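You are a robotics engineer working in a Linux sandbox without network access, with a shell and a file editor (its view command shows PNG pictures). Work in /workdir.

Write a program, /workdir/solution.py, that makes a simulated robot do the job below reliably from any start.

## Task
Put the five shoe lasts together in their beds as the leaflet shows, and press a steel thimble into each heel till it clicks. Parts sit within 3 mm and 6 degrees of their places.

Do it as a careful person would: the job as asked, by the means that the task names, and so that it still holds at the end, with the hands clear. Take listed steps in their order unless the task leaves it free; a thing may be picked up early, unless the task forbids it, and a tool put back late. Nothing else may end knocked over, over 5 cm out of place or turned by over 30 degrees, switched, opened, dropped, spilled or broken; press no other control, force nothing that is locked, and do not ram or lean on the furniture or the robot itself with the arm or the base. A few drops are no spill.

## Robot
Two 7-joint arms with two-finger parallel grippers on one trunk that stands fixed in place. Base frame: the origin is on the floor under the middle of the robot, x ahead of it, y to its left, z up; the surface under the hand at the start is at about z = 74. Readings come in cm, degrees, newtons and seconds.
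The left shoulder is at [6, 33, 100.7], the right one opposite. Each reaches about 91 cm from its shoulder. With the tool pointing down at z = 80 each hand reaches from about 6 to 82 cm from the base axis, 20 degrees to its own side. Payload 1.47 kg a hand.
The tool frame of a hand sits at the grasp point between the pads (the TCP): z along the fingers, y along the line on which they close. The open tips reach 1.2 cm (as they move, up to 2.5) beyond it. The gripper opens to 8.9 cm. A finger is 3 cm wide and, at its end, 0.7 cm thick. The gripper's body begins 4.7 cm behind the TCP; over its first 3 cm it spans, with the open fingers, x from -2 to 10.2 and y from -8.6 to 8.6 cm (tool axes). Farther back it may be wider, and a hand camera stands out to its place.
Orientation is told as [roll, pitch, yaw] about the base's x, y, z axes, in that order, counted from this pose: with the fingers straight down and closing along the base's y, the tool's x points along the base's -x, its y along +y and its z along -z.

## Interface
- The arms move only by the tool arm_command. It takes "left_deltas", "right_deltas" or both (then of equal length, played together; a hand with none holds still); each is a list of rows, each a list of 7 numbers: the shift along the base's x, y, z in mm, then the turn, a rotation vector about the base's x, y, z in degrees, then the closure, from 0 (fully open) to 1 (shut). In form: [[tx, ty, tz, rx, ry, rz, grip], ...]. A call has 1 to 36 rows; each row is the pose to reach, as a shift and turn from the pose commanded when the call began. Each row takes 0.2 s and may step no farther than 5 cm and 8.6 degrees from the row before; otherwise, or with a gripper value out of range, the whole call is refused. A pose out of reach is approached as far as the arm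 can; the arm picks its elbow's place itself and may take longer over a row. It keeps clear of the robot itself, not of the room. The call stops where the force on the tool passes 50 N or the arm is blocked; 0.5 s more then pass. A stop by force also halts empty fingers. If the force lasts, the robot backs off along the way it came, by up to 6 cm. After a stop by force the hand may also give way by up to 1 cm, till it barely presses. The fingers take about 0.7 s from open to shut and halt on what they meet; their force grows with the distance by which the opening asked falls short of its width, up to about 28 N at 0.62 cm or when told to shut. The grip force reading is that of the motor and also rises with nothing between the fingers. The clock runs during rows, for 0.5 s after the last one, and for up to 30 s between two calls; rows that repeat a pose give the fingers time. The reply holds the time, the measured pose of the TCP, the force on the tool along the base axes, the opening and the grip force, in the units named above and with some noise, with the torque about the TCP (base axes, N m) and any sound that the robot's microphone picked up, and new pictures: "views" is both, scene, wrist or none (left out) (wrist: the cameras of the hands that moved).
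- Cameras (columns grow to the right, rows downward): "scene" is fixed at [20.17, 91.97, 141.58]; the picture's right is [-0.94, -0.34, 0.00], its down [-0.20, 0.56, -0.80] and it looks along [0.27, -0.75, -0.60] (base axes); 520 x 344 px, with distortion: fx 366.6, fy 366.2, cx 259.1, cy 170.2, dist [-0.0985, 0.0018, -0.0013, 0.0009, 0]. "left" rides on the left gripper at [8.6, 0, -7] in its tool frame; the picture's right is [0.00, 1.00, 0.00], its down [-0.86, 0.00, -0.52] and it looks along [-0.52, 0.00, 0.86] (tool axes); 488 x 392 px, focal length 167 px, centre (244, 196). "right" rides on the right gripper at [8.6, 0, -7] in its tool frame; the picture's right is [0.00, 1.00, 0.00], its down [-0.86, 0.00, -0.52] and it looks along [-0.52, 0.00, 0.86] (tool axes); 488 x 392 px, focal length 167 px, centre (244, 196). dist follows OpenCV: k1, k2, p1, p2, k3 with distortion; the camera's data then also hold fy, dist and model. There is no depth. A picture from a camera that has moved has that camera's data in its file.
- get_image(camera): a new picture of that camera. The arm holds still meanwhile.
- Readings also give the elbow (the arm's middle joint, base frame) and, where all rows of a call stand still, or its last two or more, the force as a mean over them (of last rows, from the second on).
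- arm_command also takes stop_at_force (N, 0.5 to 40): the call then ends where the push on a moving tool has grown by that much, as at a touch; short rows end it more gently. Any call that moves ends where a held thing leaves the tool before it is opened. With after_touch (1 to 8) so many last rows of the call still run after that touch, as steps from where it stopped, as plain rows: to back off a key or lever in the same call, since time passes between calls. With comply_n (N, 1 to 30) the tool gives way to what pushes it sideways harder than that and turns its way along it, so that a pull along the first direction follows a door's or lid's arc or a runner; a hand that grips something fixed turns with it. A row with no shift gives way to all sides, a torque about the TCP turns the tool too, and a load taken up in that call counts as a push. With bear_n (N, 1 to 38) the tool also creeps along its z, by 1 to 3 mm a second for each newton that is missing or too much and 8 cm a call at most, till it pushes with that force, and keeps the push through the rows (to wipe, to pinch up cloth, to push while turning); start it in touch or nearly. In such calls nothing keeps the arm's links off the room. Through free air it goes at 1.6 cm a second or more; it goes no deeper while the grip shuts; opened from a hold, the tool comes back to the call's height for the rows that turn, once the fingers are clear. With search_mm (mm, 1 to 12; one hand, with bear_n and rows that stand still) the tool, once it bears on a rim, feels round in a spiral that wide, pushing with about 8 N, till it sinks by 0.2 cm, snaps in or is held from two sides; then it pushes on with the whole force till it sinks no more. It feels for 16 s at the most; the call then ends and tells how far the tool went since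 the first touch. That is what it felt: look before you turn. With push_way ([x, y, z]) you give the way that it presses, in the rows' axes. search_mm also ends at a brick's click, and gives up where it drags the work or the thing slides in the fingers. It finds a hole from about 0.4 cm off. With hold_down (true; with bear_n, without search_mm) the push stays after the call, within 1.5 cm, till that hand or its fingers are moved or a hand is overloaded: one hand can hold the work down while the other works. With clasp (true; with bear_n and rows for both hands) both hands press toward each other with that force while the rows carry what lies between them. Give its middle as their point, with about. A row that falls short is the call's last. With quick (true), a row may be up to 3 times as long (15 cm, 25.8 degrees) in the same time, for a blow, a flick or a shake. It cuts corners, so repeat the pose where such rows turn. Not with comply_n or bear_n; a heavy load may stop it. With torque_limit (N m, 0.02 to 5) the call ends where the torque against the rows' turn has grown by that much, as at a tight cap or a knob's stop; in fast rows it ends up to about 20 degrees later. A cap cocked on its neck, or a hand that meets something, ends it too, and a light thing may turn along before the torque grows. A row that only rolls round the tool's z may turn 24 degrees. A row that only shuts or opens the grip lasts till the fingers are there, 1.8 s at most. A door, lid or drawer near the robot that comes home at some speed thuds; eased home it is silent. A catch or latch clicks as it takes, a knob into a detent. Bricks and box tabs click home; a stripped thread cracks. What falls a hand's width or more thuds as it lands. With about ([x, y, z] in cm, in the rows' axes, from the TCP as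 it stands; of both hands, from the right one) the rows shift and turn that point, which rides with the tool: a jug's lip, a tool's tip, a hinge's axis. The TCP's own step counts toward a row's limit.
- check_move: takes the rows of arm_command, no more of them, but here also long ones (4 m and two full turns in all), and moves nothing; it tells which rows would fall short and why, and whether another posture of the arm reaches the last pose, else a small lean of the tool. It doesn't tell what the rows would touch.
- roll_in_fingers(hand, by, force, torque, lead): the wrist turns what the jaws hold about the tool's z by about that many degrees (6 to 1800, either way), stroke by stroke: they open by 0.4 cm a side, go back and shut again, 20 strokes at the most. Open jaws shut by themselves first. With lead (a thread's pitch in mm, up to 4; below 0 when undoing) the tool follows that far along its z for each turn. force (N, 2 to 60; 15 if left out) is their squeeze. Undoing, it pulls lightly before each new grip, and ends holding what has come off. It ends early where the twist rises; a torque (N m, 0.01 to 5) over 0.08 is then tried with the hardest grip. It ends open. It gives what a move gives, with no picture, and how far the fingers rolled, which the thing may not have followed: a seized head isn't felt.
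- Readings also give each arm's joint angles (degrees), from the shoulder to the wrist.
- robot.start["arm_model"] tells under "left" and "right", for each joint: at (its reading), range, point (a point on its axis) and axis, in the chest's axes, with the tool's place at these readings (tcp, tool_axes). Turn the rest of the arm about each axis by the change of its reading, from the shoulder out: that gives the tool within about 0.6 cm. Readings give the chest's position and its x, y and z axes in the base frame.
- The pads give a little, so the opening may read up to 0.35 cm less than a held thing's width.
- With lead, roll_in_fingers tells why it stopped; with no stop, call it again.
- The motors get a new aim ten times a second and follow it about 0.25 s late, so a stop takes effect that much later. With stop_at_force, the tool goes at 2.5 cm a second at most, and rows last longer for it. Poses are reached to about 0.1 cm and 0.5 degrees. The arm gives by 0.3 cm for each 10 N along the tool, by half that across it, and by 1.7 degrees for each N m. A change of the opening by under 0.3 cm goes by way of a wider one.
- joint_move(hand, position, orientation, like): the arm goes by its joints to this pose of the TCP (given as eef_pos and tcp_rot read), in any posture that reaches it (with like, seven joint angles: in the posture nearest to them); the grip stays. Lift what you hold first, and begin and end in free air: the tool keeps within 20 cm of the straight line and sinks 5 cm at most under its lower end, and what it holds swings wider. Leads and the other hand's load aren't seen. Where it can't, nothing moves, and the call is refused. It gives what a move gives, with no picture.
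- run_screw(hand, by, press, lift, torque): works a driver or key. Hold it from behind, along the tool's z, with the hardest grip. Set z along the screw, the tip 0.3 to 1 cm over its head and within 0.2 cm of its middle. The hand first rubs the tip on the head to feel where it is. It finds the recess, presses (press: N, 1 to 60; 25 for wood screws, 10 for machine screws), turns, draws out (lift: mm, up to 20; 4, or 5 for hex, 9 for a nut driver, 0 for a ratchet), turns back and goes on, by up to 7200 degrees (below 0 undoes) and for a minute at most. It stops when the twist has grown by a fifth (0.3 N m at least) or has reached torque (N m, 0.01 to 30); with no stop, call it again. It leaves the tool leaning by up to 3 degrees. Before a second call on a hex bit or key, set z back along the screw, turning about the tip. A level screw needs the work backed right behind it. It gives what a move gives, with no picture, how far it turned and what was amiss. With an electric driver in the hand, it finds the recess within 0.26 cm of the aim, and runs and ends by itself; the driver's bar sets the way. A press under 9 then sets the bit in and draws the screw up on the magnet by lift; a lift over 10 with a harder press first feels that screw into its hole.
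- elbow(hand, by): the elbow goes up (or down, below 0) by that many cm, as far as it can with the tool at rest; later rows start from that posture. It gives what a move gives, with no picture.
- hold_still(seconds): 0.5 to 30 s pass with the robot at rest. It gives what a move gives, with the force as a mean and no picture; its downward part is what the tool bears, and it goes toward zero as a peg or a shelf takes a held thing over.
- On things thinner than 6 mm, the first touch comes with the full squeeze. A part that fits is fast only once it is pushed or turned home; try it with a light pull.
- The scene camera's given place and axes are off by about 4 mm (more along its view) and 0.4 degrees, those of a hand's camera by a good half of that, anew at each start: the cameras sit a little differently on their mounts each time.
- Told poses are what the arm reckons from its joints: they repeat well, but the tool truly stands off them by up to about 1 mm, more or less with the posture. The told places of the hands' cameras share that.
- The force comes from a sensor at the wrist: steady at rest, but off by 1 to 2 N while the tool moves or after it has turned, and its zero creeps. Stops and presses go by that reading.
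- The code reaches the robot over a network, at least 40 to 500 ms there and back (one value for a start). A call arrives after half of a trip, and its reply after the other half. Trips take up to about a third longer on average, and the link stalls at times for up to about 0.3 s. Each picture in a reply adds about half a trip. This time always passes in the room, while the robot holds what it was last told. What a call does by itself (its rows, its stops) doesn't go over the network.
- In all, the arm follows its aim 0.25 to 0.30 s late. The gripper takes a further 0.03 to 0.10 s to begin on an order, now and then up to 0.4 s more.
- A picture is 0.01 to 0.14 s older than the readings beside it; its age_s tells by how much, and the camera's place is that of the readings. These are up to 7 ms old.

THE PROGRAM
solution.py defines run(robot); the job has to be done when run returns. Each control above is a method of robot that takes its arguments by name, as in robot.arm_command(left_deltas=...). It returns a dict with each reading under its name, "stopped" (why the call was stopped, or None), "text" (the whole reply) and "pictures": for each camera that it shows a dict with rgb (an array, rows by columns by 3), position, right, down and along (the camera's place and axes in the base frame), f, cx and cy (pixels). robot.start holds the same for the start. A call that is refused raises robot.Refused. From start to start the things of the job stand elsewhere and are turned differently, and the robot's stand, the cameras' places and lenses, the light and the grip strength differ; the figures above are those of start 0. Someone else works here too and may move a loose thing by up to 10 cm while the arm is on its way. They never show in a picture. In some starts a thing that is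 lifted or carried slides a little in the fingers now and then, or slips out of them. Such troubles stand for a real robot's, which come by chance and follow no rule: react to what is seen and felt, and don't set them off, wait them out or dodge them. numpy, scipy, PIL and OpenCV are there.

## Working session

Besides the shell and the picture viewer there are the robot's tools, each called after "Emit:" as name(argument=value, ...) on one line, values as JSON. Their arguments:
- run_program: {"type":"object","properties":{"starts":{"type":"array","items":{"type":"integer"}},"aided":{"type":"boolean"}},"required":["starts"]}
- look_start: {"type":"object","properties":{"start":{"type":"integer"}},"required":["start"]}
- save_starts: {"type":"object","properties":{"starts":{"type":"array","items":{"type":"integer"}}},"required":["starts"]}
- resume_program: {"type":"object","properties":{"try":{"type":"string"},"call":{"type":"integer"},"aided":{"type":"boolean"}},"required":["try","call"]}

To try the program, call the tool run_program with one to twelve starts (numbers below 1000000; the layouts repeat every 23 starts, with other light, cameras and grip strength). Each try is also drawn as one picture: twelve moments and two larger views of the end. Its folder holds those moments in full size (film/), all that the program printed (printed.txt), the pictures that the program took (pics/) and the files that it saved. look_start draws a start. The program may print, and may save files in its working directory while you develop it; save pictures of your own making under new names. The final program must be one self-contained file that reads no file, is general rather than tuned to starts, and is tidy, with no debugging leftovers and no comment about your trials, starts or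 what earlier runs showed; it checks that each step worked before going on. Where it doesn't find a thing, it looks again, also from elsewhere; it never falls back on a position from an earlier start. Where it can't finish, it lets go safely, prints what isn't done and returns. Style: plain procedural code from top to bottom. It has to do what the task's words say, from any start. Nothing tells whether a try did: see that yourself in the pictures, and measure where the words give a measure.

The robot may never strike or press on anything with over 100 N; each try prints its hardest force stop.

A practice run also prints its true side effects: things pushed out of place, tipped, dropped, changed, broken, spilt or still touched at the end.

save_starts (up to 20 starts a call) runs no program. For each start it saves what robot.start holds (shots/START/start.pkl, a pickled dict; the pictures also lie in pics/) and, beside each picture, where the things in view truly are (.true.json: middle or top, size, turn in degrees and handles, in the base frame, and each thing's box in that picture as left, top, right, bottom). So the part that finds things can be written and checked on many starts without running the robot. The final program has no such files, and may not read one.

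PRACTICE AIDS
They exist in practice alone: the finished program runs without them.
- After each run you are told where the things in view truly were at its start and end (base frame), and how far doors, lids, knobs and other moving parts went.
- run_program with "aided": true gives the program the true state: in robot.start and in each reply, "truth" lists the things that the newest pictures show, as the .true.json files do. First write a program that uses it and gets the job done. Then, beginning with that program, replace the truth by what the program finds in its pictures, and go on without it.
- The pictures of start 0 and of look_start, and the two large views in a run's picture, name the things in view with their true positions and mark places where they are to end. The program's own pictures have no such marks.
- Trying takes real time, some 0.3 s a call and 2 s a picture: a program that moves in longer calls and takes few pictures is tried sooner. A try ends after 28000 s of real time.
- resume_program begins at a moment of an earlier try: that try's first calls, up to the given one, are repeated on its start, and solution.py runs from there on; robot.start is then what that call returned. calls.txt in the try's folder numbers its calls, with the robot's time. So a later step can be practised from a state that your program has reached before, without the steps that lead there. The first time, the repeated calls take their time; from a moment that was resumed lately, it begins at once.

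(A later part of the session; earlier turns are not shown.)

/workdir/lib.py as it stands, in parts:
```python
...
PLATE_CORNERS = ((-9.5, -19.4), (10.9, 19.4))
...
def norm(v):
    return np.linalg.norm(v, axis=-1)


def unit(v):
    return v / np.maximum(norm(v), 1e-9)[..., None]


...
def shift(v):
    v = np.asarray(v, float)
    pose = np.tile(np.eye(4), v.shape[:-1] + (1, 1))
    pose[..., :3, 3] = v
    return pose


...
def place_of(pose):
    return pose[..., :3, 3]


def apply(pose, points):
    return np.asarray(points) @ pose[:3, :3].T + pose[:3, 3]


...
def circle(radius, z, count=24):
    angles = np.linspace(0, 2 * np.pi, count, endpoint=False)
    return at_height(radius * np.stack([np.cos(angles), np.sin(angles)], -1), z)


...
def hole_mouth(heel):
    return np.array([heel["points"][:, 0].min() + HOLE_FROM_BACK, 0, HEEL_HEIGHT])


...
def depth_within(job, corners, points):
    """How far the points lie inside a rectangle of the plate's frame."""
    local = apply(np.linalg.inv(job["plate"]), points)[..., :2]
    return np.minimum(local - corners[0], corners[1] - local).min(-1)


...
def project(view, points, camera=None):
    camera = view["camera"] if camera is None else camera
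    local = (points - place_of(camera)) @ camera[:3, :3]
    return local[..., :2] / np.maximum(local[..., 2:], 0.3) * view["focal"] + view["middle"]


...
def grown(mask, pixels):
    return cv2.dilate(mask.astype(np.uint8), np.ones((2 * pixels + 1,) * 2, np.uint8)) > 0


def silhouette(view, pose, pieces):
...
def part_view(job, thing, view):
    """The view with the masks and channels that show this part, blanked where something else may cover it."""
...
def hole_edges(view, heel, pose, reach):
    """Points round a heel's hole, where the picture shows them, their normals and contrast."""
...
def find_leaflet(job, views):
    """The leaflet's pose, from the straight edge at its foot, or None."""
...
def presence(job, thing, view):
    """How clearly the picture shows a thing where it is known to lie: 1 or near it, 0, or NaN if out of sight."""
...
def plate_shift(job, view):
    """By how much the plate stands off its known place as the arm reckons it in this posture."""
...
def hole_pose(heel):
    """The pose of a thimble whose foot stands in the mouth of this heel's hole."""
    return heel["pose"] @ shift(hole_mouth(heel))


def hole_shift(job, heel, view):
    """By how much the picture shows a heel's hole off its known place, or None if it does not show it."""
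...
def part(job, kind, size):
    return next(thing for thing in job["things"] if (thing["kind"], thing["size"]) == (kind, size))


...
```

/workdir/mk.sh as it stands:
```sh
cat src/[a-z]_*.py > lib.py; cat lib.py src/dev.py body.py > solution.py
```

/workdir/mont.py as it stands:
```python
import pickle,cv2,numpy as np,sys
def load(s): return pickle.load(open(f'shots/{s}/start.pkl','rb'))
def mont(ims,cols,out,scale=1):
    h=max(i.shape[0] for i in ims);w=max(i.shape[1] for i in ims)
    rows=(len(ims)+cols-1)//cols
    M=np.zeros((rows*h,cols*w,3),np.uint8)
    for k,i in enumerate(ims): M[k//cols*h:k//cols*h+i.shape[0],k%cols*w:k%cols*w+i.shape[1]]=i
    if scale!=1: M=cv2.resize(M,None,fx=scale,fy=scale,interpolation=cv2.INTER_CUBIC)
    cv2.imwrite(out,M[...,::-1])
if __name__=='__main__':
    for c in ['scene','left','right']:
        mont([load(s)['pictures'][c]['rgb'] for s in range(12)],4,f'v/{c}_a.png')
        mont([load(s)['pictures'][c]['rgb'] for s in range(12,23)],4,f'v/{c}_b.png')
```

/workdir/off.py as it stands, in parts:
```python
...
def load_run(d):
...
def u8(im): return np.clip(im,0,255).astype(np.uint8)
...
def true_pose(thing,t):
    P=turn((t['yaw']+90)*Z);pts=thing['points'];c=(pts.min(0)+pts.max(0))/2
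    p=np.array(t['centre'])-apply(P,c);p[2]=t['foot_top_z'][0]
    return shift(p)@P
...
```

```bash
cd /workdir && cat show.py off.py && grep -n -A3 -B3 "PICK FAILED\|forepart 0.0\|hole \[0.09" runs/012_start10/printed.txt | cut -c1-150; grep -v "shot\|^hold\|^plate\|^gap\|^check\|the force on the tool changed" runs/012_start13/printed.txt | cut -c1-150
```

```text
from off import *
import sys
ims=[];cols=int(os.environ.get('C',4));sc=int(os.environ.get('S',2))
for a in sys.argv[1:]:
    if 'start' in a: job,V=load_run(a);continue
    v=V[int(a)];th=[t for t in job['things'] if t['name']==v['name']][:1]
    im=draw(v,[(t,v['pose']) for t in th],sc)
    if not os.environ.get('FULL'): im=im[20*sc:300*sc,124*sc:364*sc].copy()
    cv2.putText(im,'%s %s'%(a,v['tag']),(4,16),0,.55,(255,0,255),2);ims.append(im)
mont(ims,cols,'v/a.png')
"""offline helpers"""
import pickle,numpy as np,cv2,os,time
os.system('sh mk.sh')
from lib import *
from mont import mont
np.set_printoptions(precision=2,suppress=True,linewidth=200)
class Fake:
    def __init__(s,st): s.start=st
def load_run(d):
    s=int(d.split('start')[-1])%23
    job=new_job(Fake(pickle.load(open(f'shots/{s}/start.pkl','rb'))))
    job.update(pickle.load(open(f'runs/{d}/job.pkl','rb')))
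    views=[]
    for n,S in enumerate(pickle.load(open(f'runs/{d}/shots.pkl','rb'))):
        job['readings'][S['hand']+'_finger_gap']=S['gap']
        v=make_view(job,S['hand'],S['picture']);v.update(tag=S['tag'],truth=S['truth'],n=n,call=S['call'],name=S.get('name'),pose=S.get('pose'));views.append(v)
    return job,views
def truths(views):
    T={}
    for v in views:
        for t in v['truth'] or []: T[t['name'],tuple(np.round(t['centre']))]=t
    return list(T.values())
def u8(im): return np.clip(im,0,255).astype(np.uint8)
RUNS=['007_start%d'%s for s in (0,3,5,16,21,11)]
def true_pose(thing,t):
    P=turn((t['yaw']+90)*Z);pts=thing['points'];c=(pts.min(0)+pts.max(0))/2
    p=np.array(t['centre'])-apply(P,c);p[2]=t['foot_top_z'][0]
    return shift(p)@P
def draw(v,things,scale=3,im=None):
    im=cv2.resize(u8(v['image']) if im is None else im,None,fx=scale,fy=scale,interpolation=cv2.INTER_CUBIC)
    for th,pose in things:
        for p in contour(v,th,pose)[1]:
            if abs(p).max()<2000: cv2.circle(im,tuple(np.round((p+.5)*scale-.5).astype(int)),0 if scale<3 else 1,(255,0,255),-1)
    return im
120-plan orange heel {'cost': 1.58, 'hand': 'right', 'opening': 7.55, 'width': 4.35, 'square': 'True', 'direct': 'True'} [ 0.  0. -1.] [ 0.87 -0.49  0
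121-check orange heel 0.71 [ 0.02  0.   -0.  ]
122-   [175] shot 72 hover orange heel est-true [ 0.08 -0.07  0.01] yaw -29.5/-29 tilt 0.0/0 [75.0, -28.7, 76.8]
123:PICK FAILED None
124-plan orange heel {'cost': 2.35, 'hand': 'right', 'opening': 7.55, 'width': 4.35, 'square': 'True', 'direct': 'True'} [ 0.15 -0.09 -0.98] [-0.86  0
125-check orange heel 0.8 [-0.   -0.04 -0.  ]
126-   [188] shot 77 hover orange heel est-true [ 0.05 -0.1   0.01] yaw -29.4/-29 tilt 0.0/0 [75.0, -28.7, 76.8]
--
130-hold 0.87 [ 0.04  0.   -0.04] [-0.03 -0.68 -0.1 ] 4.35
131-   [196] shot 80 held orange heel est-true [ 0.   -0.08 -0.01] yaw -0.0/0 tilt 1.0/1 [54.5, 3.0, 85.1]
132-plate [-0.01 -0.01 -0.01] 89
133:forepart 0.0 [-0.03 -0.02 -0.01]
134-hold 0.89 [-0.    0.    0.01] [-0.08  0.2  -0.13] 4.35
135-   [198] shot 81 held orange heel est-true [-0.03 -0.08  0.06] yaw 0.6/0 tilt 0.3/0 [54.0, 3.3, 83.9]
136-hold 0.87 [ 0.  0. -0.] [-0.02 -0.15  0.07] 4.35
--
155-hold 0.83 [-0.    0.01 -0.01] [-0.07 -0.34 -0.24] 4.24
156-   [221] shot 90 held green heel est-true [-0.03 -0.04 -0.01] yaw 0.5/1 tilt 0.4/1 [54.3, 10.5, 85.0]
157-plate [-0.04 -0.01 -0.05] 73
158:forepart 0.0 [-0.14 -0.03 -0.05]
159-hold 0.81 [-0.  0.  0.] [0.12 0.17 0.11] 4.24
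160-   [223] shot 91 held green heel est-true [-0.04 -0.03  0.01] yaw 0.3/1 tilt 0.2/1 [53.9, 10.4, 83.9]
161-  [224] stop: stopped in row 35 (right hand): the force on the tool changed by as much as was asked; the
--
273-   [346] shot 138 held thimble est-true [ 0.03 -0.02  0.02] yaw 0.0/103 tilt 0.2/0 [73.3, 18.6, 76.9]
274-hold 0.62 [ 0.01 -0.    0.01] [0. 0. 0.] 1.55
275-   [348] shot 139 held thimble est-true [-0.02  0.02  0.03] yaw -14.9/88 tilt 0.2/0 [53.7, 10.4, 85.6]
276:hole [0.09 0.01 0.  ] 14
277-hold 0.62 [-0.02  0.   -0.02] [ 0. -0. -0.] 1.55
278-   [350] shot 140 held thimble est-true [ 0.07 -0.07  0.04] yaw -14.9/88 tilt 0.2/0 [53.8, 10.5, 82.8]
279-hold 0.64 [0.01 0.   0.01] [-0. -0. -0.] 1.55
True
plan orange forepart {'cost': 0.0, 'hand': 'left', 'opening': 8.5, 'width': 5.3, 'square': 'True', 'direct': 'True'} [-0.  0. -1.] [-0.16 -0.99  0.  ]
lead [0. 0. 0.] [ 0.11 -0.05  0.09] [0.1, 0.0, 0.4]
seat orange forepart 0.91 [ 0.02 -0.04  0.01] [ 0.   -0.   -0.12]
plan green forepart {'cost': 3.76, 'hand': 'left', 'opening': 8.36, 'width': 5.16, 'square': 'True', 'direct': 'True'} [-0.  0. -1.] [-0.86 -0.51  0. 
lead [0. 0. 0.] [0.08 0.03 0.05] [0.2, 0.1, 0.3]
seat green forepart 0.83 [-0.05 -0.04  0.  ] [ 0.   -0.   -0.45]
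plan yellow forepart {'cost': 11.01, 'hand': 'left', 'opening': 8.22, 'width': 5.02, 'square': 'True', 'direct': 'True'} [-0.17  0.02 -0.98] [ 0.98 -0
lead [0. 0. 0.] [ 0.01 -0.01  0.08] [0.2, 0.1, 0.3]
seat yellow forepart 0.98 [ 0.1  -0.02  0.01] [-0.   -0.   -0.64]
plan red forepart {'cost': 5.56, 'hand': 'left', 'opening': 8.78, 'width': 5.58, 'square': 'True', 'direct': 'True'} [-0.25  0.23 -0.94] [ 0.7  -0.63 
lead [0. 0. 0.] [0.   0.01 0.06] [-0.4, 0.6, 0.7]
seat red forepart 0.97 [-0.01  0.01  0.01] [-0.  -0.   0.3]
plan blue forepart {'cost': 35.69, 'hand': 'left', 'opening': 8.64, 'width': 5.44, 'square': 'True', 'direct': 'False'} [ 0.1  -0.14 -0.98] [ 0.56 -0.
staging 9.02 [[ 0.   -1.    0.   52.07]
 [ 1.    0.    0.   24.54]
 [ 0.    0.    1.   74.  ]
 [ 0.    0.    0.    1.  ]]
plan blue forepart {'cost': 8.41, 'hand': 'left', 'opening': 8.64, 'width': 5.44, 'square': 'True', 'direct': 'True'} [-0.    0.17 -0.98] [ 0.01 -0.98
lead [0. 0. 0.] [ 0.   -0.02  0.01] [-0.2, 0.1, 0.6]
seat blue forepart 0.98 [ 0.   -0.03  0.  ] [ 0.   -0.    0.34]
plan orange heel {'cost': 0.25, 'hand': 'right', 'opening': 7.55, 'width': 4.35, 'square': 'True', 'direct': 'True'} [ 0.  0. -1.] [ 0.92 -0.4   0.  ]
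forepart 0.81 [ 0.03 -0.01 -0.02]
lead [0. 0. 0.] [ 0.05  0.02 -0.  ] [-0.3, -0.3, 0.7]
seat orange heel 1.0 [0.06 0.03 0.  ] [-0.   -0.    0.02]
plan green heel {'cost': 8.55, 'hand': 'right', 'opening': 7.43, 'width': 4.23, 'square': 'True', 'direct': 'True'} [ 0.17  0.05 -0.98] [0.95 0.26 0.1
forepart 0.86 [ 0.05  0.02 -0.02]
lead [0. 0. 0.] [ 0.06 -0.02  0.02] [0.1, 0.0, 0.0]
seat green heel 0.83 [0.08 0.03 0.  ] [ 0.   -0.   -1.03]
plan yellow heel {'cost': 4.2, 'hand': 'right', 'opening': 7.32, 'width': 4.12, 'square': 'True', 'direct': 'True'} [ 0.05 -0.17 -0.98] [ 0.26 -0.95  
forepart 0.87 [ 0.1   0.02 -0.01]
lead [0. 0. 0.] [-0.03  0.04  2.87] [0.0, -0.2, -1.3]
lead [0. 0. 0.] [0.02 0.02 0.02] [-0.1, 0.0, 0.2]
seat yellow heel 0.91 [0.08 0.04 0.  ] [ 0.   -0.   -0.75]
plan red heel {'cost': 0.0, 'hand': 'right', 'opening': 7.78, 'width': 4.58, 'square': 'True', 'direct': 'True'} [-0.  0. -1.] [0.97 0.24 0.  ]
forepart 0.86 [ 0.1  -0.03  0.  ]
lead [0. 0. 0.] [ 0.03  0.   -0.01] [0.3, 0.1, 0.2]
seat red heel 1.0 [ 0.12 -0.02  0.  ] [ 0.   -0.    0.06]
plan blue heel {'cost': 5.49, 'hand': 'right', 'opening': 7.67, 'width': 4.47, 'square': 'True', 'direct': 'True'} [-0. -0. -1.] [-0.89  0.46 -0.  ]
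forepart 0.79 [ 0.05 -0.03 -0.01]
lead [0. 0. 0.] [-0.01  0.04 -0.01] [0.2, 0.1, 0.4]
seat blue heel 0.94 [ 0.08 -0.05  0.  ] [ 0.   -0.   -0.42]
plan thimble {'cost': 0.0, 'hand': 'left', 'opening': 4.8, 'width': 1.6, 'square': 'True', 'direct': 'True'} [ 0.  0. -1.] [-0.26 -0.97  0.  ]
hole [ 0.02  0.03 -0.  ] 24
lead [0. 0. 0.] [-0.03  0.   -0.17] [-0.2, 0.6, 0.4]
lead [0. 0. 0.] [ 0.03 -0.02 -1.09] [0.4, -0.2, -0.3]
spare 19.288125972614353
  [311] heard snap
press 6 [ 0.1  -0.08  0.34] [-1.0, 0.6, 6.2] snap
plan thimble {'cost': 0.0, 'hand': 'left', 'opening': 4.8, 'width': 1.6, 'square': 'True', 'direct': 'True'} [ 0.  0. -1.] [ 0.71 -0.71  0.  ]
hole [-0.02  0.02  0.  ] 21
lead [0. 0. 0.] [-0.01  0.03 -0.06] [-0.3, 0.0, 0.0]
lead [0. 0. 0.] [ 0.02 -0.   -1.13] [0.2, -0.1, 0.0]
spare 16.04252045200836
  [336] heard snap
press 6 [0.06 0.01 0.38] [-1.6, 0.4, 6.1] snap
plan thimble {'cost': 0.46, 'hand': 'left', 'opening': 4.8, 'width': 1.6, 'square': 'True', 'direct': 'True'} [ 0.  0. -1.] [1. 0. 0.]
hole [-0.01  0.01 -0.  ] 24
lead [0. 0. 0.] [ 0.03 -0.05 -0.12] [-0.1, 0.2, -0.5]
lead [0. 0. 0.] [ 0.02  0.03 -1.14] [-0.1, -0.1, -0.3]
spare 12.069588204116364
  [364] heard snap
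press 6 [ 0.02 -0.07  0.37] [-1.3, 0.7, 6.0] snap
plan thimble {'cost': 1.39, 'hand': 'right', 'opening': 4.8, 'width': 1.6, 'square': 'True', 'direct': 'True'} [ 0.15 -0.09 -0.98] [-0.85  0.49 -0.17]
hole [-0.02  0.04 -0.  ] 24
lead [0. 0. 0.] [ 0.01  0.05 -0.16] [-0.2, -0.3, 0.7]
lead [0. 0. 0.] [ 0.04 -0.02 -1.13] [-0.2, 0.2, 0.1]
spare 17.973628809702184
  [401] heard snap
press 6 [ 0.13 -0.03  0.4 ] [-1.4, -0.6, 5.5] snap
plan thimble {'cost': 0.0, 'hand': 'right', 'opening': 4.8, 'width': 1.6, 'square': 'True', 'direct': 'True'} [ 0.  0. -1.] [-0.5  -0.87  0.  ]
hole [ 0.01 -0.01  0.  ] 24
lead [0. 0. 0.] [ 0.01  0.02 -1.1 ] [0.0, 0.1, -0.2]
spare 20.714834582952825
  [421] heard snap
press 6 [0.07 0.02 0.38] [-1.2, 0.0, 5.3] snap
RESULT 111111111111111 [1, 1, 1, 2, 1, 1, 1, 1, 1, 1, 1, 1, 1, 1, 1]
{'joint_move': (63, 152), 'arm_command': (204, 453), 'get_image': (156, 140)}
                                                                                                                                                      
```

```bash
cd /workdir && FULL=1 S=1 C=3 python show.py 012_start10 72 73 80 90 139 140 && grep -B3 -A8 "lead \[0. 0. 0.\] \[.* -0.[01]" runs/012_start13/printed.txt | grep "thimble\|lead\|stop" | cut -c1-130 | head -50
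```

```text
  [70] stop: stopped in row 13 (left hand): the force on the tool changed by as much as was asked; the 
lead [0. 0. 0.] [ 0.11 -0.05  0.09] [0.1, 0.0, 0.4]
  [108] stop: stopped in row 13 (left hand): the force on the tool changed by as much as was asked; the 
lead [0. 0. 0.] [ 0.01 -0.01  0.08] [0.2, 0.1, 0.3]
  [162] stop: stopped in row 12 (left hand): the force on the tool changed by as much as was asked; the 
lead [0. 0. 0.] [ 0.   -0.02  0.01] [-0.2, 0.1, 0.6]
  [205] stop: stopped in row 35 (right hand): the force on the tool changed by as much as was asked; the
lead [0. 0. 0.] [ 0.06 -0.02  0.02] [0.1, 0.0, 0.0]
  [257] stop: stopped in row 35 (right hand): the force on the tool changed by as much as was asked; the
lead [0. 0. 0.] [ 0.03  0.   -0.01] [0.3, 0.1, 0.2]
  [281] stop: stopped in row 35 (right hand): the force on the tool changed by as much as was asked; the
lead [0. 0. 0.] [-0.01  0.04 -0.01] [0.2, 0.1, 0.4]
plan thimble {'cost': 0.0, 'hand': 'left', 'opening': 4.8, 'width': 1.6, 'square': 'True', 'direct': 'True'} [ 0.  0. -1.] [-0.26 
check thimble 0.72 [0.05 0.   0.  ]
   [289] shot 114 hover thimble est-true [ 0.09 -0.09  0.  ] yaw 0.0/11 tilt 0.0/0 [60.4, 21.9, 75.4]
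   [299] shot 118 held thimble est-true [-0.05 -0.04 -0.  ] yaw 104.6/116 tilt 0.1/0 [53.9, 12.8, 82.8]
  [300] stop: stopped in row 12 (left hand): the force on the tool changed by as much as was asked; the 
lead [0. 0. 0.] [-0.03  0.   -0.17] [-0.2, 0.6, 0.4]
   [301] shot 119 held thimble est-true [-0.07 -0.01 -0.06] yaw 104.6/116 tilt 0.1/0 [53.9, 12.8, 82.1]
   [304] shot 120 held thimble est-true [0.16 0.04 0.12] yaw 104.1/115 tilt 0.1/0 [53.7, 12.8, 82.7]
lead [0. 0. 0.] [ 0.03 -0.02 -1.09] [0.4, -0.2, -0.3]
   [306] shot 121 held thimble est-true [ 0.14 -0.03  0.1 ] yaw 104.1/115 tilt 0.1/0 [53.7, 12.9, 81.0]
plan thimble {'cost': 0.0, 'hand': 'left', 'opening': 4.8, 'width': 1.6, 'square': 'True', 'direct': 'True'} [ 0.  0. -1.] [ 0.71 
check thimble 0.77 [ 0.03 -0.03  0.  ]
   [315] shot 122 hover thimble est-true [ 0.06 -0.08  0.  ] yaw 0.0/-57 tilt 0.0/0 [69.2, 10.8, 75.4]
   [324] shot 126 held thimble est-true [-0.07 -0.02  0.02] yaw -90.9/-148 tilt 0.3/2 [53.9, 5.4, 82.8]
  [325] stop: stopped in row 11 (left hand): the force on the tool changed by as much as was asked; the 
lead [0. 0. 0.] [-0.01  0.03 -0.06] [-0.3, 0.0, 0.0]
   [326] shot 127 held thimble est-true [-0.04 -0.01 -0.07] yaw -90.9/-148 tilt 0.3/2 [53.9, 5.4, 82.2]
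   [329] shot 128 held thimble est-true [-0.1  -0.01  0.05] yaw -90.9/-148 tilt 0.2/2 [53.9, 5.4, 82.8]
lead [0. 0. 0.] [ 0.02 -0.   -1.13] [0.2, -0.1, 0.0]
   [331] shot 129 held thimble est-true [-0.12 -0.03  0.06] yaw -90.9/-148 tilt 0.2/2 [53.9, 5.4, 81.0]
plan thimble {'cost': 0.46, 'hand': 'left', 'opening': 4.8, 'width': 1.6, 'square': 'True', 'direct': 'True'} [ 0.  0. -1.] [1. 0.
check thimble 0.67 [-0.04  0.03  0.  ]
   [340] shot 130 hover thimble est-true [-0.04  0.05  0.  ] yaw 0.0/78 tilt 0.0/0 [38.0, 8.9, 75.4]
   [352] shot 135 held thimble est-true [-0.01 -0.03 -0.05] yaw 0.0/78 tilt 0.0/1 [53.8, -2.0, 82.9]
  [353] stop: stopped in row 12 (left hand): the force on the tool changed by as much as was asked; the 
lead [0. 0. 0.] [ 0.03 -0.05 -0.12] [-0.1, 0.2, -0.5]
   [354] shot 136 held thimble est-true [-0.01 -0.06  0.01] yaw 0.0/78 tilt 0.0/1 [53.8, -2.0, 82.1]
   [357] shot 137 held thimble est-true [ 0.08 -0.03  0.1 ] yaw -0.0/78 tilt 0.0/1 [53.7, -2.0, 82.7]
lead [0. 0. 0.] [ 0.02  0.03 -1.14] [-0.1, -0.1, -0.3]
   [359] shot 138 held thimble est-true [ 0.08 -0.1   0.09] yaw -0.0/78 tilt 0.0/1 [53.7, -1.9, 81.0]
plan thimble {'cost': 1.39, 'hand': 'right', 'opening': 4.8, 'width': 1.6, 'square': 'True', 'direct': 'True'} [ 0.15 -0.09 -0.98]
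check thimble 0.63 [-0.04  0.    0.  ]
   [369] shot 139 hover thimble est-true [-0.03 -0.08  0.  ] yaw 0.0/-47 tilt 0.0/0 [70.1, -5.3, 75.4]
   [385] shot 146 held thimble est-true [-0.08 -0.15 -0.07] yaw -135.3/178 tilt 0.2/3 [53.8, -9.3, 82.9]
  [386] stop: stopped in row 13 (right hand): the force on the tool changed by as much as was asked; the
lead [0. 0. 0.] [ 0.01  0.05 -0.16] [-0.2, -0.3, 0.7]
   [387] shot 147 held thimble est-true [-0.03 -0.17 -0.07] yaw -135.3/178 tilt 0.2/3 [53.8, -9.3, 82.1]
   [390] shot 148 held thimble est-true [ 0.23 -0.07  0.13] yaw -135.3/178 tilt 0.3/3 [53.6, -9.3, 82.7]
```

View /workdir/v/a.png

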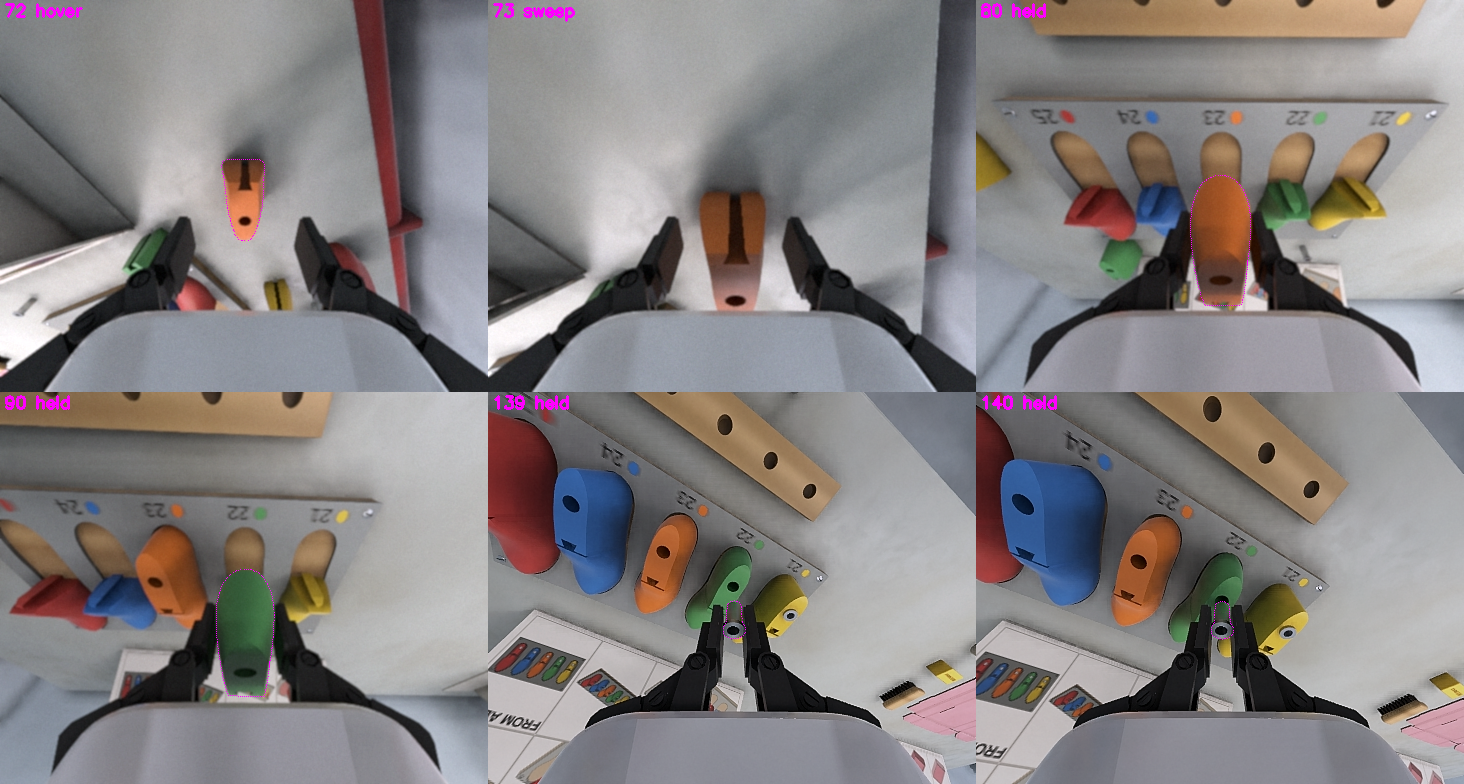

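```bash
cd /workdir && cat > t9.py <<'EOF'
from off import *
import lib,sys
lib.say=lambda *a:None;lib.report=lambda *a:None
for r in sys.argv[1:]:
    job,V=load_run(r);job['leaflet']=find_leaflet(job,V[2:24])
    for v in V:
        if v['tag']=='hover' and v['name']!='thimble':
            w=V[v['n']+1];th=[t for t in job['things'] if t['name']==v['name']][0];th['pose']=v['pose']
            w=dict(w,hidden=w['palm']);pv=part_view(job,th,w);sh=silhouette(w,th['pose'],th['pieces'])
            c=pv['coarse'][0][sh]
            print(v['n'],v['name'],'%.2f'%presence(job,th,w),'%.2f'%np.mean(c[np.isfinite(c)]>10),np.bincount(w['labels'][sh&~w['palm']]+1,minlength=7)/sh.sum());th['pose']=None
    for v in V:
        if v['tag']=='held' and v['name']=='thimble' and place_of(v['pose'])[2]>83:
            for t in v['truth']:
                if 'heel' in t['name'] and norm(np.array(t['centre'][:2])-place_of(v['pose'])[:2])<4:
                    th=[x for x in job['things'] if x['name']==t['name'].replace(' last','')][0];th['pose']=true_pose(th,t)
                    tb=job['things'][-1]
                    s=hole_shift(job,th,dict(v,hidden=v['hidden']|grown(silhouette(v,v['pose'],tb['pieces']),1)))
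                    d=place_of(hole_pose(th))-place_of(v['camera']);a=unit(d*(1,1,0))
                    print(v['n'],th['name'],s,None if s is None else np.array([s@a,np.cross(a,s)[2]]),unit(d),plate_shift(job,v));th['pose']=None
EOF
python t9.py 012_start10 012_start13
```

```text
24 orange forepart 0.92 0.99 [0.08 0.   0.   0.92 0.   0.   0.  ]
34 green forepart 0.94 0.95 [0.06 0.   0.93 0.   0.   0.   0.  ]
42 yellow forepart 0.92 0.96 [0.06 0.92 0.   0.   0.   0.   0.03]
50 red forepart 0.95 0.99 [0.06 0.   0.   0.   0.   0.94 0.  ]
58 blue forepart 0.94 0.98 [0.06 0.   0.   0.   0.92 0.   0.  ]
72 orange heel 0.56 0.98 [0.41 0.   0.   0.54 0.   0.01 0.  ]
77 orange heel 0.69 0.97 [0.32 0.   0.   0.68 0.   0.   0.  ]
87 green heel 0.77 0.82 [0.23 0.   0.77 0.   0.   0.   0.  ]
94 yellow heel 0.69 0.98 [0.07 0.68 0.   0.   0.   0.   0.23]
104 red heel 0.65 0.97 [0.36 0.   0.   0.   0.   0.64 0.  ]
110 red heel 0.76 0.98 [0.23 0.   0.   0.   0.   0.72 0.  ]
118 blue heel 0.93 0.98 [0.08 0.   0.   0.   0.92 0.   0.  ]
131 yellow heel [ 0.   -0.04  0.  ] [ 0.04 -0.01] [ 0.13 -0.49 -0.86] [-0.  0. -0.]
139 green heel [0.1  0.02 0.  ] [ 0.1  -0.03] [ 0.43  0.26 -0.86] [ 0.   -0.01  0.  ]
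160 orange heel None None [-0.01  0.51 -0.86] [0. 0. 0.]
169 blue heel [-0.01 -0.05 -0.  ] [-0.    0.05] [-0.49  0.12 -0.87] [-0.01 -0.    0.  ]
177 red heel [ 0.01  0.   -0.  ] [ 0.01 -0.01] [ 0.12  0.48 -0.87] [0. 0. 0.]
24 orange forepart 0.90 0.98 [0.1 0.  0.  0.9 0.  0.  0. ]
32 green forepart 0.94 0.96 [0.06 0.   0.94 0.   0.   0.   0.  ]
40 yellow forepart 0.92 0.98 [0.04 0.92 0.   0.   0.   0.   0.04]
47 red forepart 0.94 0.98 [0.05 0.   0.   0.   0.   0.95 0.  ]
55 blue forepart 0.89 0.99 [0.11 0.   0.   0.   0.89 0.   0.  ]
60 blue forepart 0.90 0.96 [0.1 0.  0.  0.  0.9 0.  0. ]
67 orange heel 0.60 0.98 [0.39 0.   0.   0.59 0.   0.01 0.01]
75 green heel 0.85 0.82 [0.15 0.   0.85 0.   0.   0.   0.  ]
83 yellow heel 0.88 0.97 [0.06 0.87 0.   0.   0.   0.   0.06]
94 red heel 0.78 0.97 [0.22 0.   0.   0.   0.   0.77 0.  ]
104 blue heel 0.93 0.98 [0.07 0.   0.   0.   0.92 0.   0.  ]
117 yellow heel [ 0.01 -0.07 -0.  ] [-0.01  0.07] [-0.51  0.01 -0.86] [-0.    0.01  0.  ]
125 green heel [ 0.01  0.01 -0.  ] [ 0.01 -0.  ] [ 0.36  0.36 -0.86] [0.01 0.01 0.  ]
133 orange heel [ 0.02  0.   -0.  ] [-0.02 -0.  ] [-0.51 -0.   -0.86] [-0.    0.02 -0.  ]
142 blue heel [ 0.06 -0.04 -0.  ] [-0.05  0.05] [-0.58 -0.15 -0.8 ] [0. 0. 0.]
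155 red heel [ 0.05 -0.07  0.  ] [0.01 0.08] [-0.36 -0.37 -0.86] [ 0.01  0.   -0.  ]
```

```bash
cd /workdir && cat > t10.py <<'EOF'
from off import *
import lib,sys
lib.say=lambda *a:None;lib.report=lambda *a:None
ims=[]
for r in sys.argv[1:]:
    job,V=load_run(r);job['leaflet']=job['plate']@shift((24,0,-1.2))
    for v in V:
        if v['tag']=='held' and v['name']=='thimble' and place_of(v['pose'])[2]>83 and depth_within(job,PLATE_CORNERS,place_of(v['pose']))>0:
            size=int(np.clip(round(2-apply(np.linalg.inv(job['plate']),place_of(v['pose']))[1]/7.4),0,4))
            th=part(job,'heel',size);th['pose']=[w['pose'] for w in V if w['tag']=='put' and w['name']==th['name']][-1]
            tb=job['things'][-1];w=dict(v,hidden=v['hidden']|grown(silhouette(v,v['pose'],tb['pieces']),1))
            s=hole_shift(job,th,w);P=th['pose'] if s is None else shift(s)@th['pose']
            pts,found,nn,fall=hole_edges(part_view(job,th,w),th,P,1.5)
            c=project(v,apply(P,hole_mouth(th))).astype(int)-15;K=9
            im=cv2.resize(u8(v['image'][c[1]:c[1]+30,c[0]:c[0]+30]),None,fx=K,fy=K,interpolation=cv2.INTER_CUBIC)
            for p,col in ((project(v,apply(P,pts)),(255,0,255)),(found[fall>8],(255,255,255))):
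                for q in p: cv2.circle(im,tuple(np.round((q-c+.5)*K-.5).astype(int)),1,col,-1)
            ims.append(im);th['pose']=None
mont(ims,5,'v/a.png')
EOF
python t10.py 012_start10 012_start13
```

```text
(no output)
```

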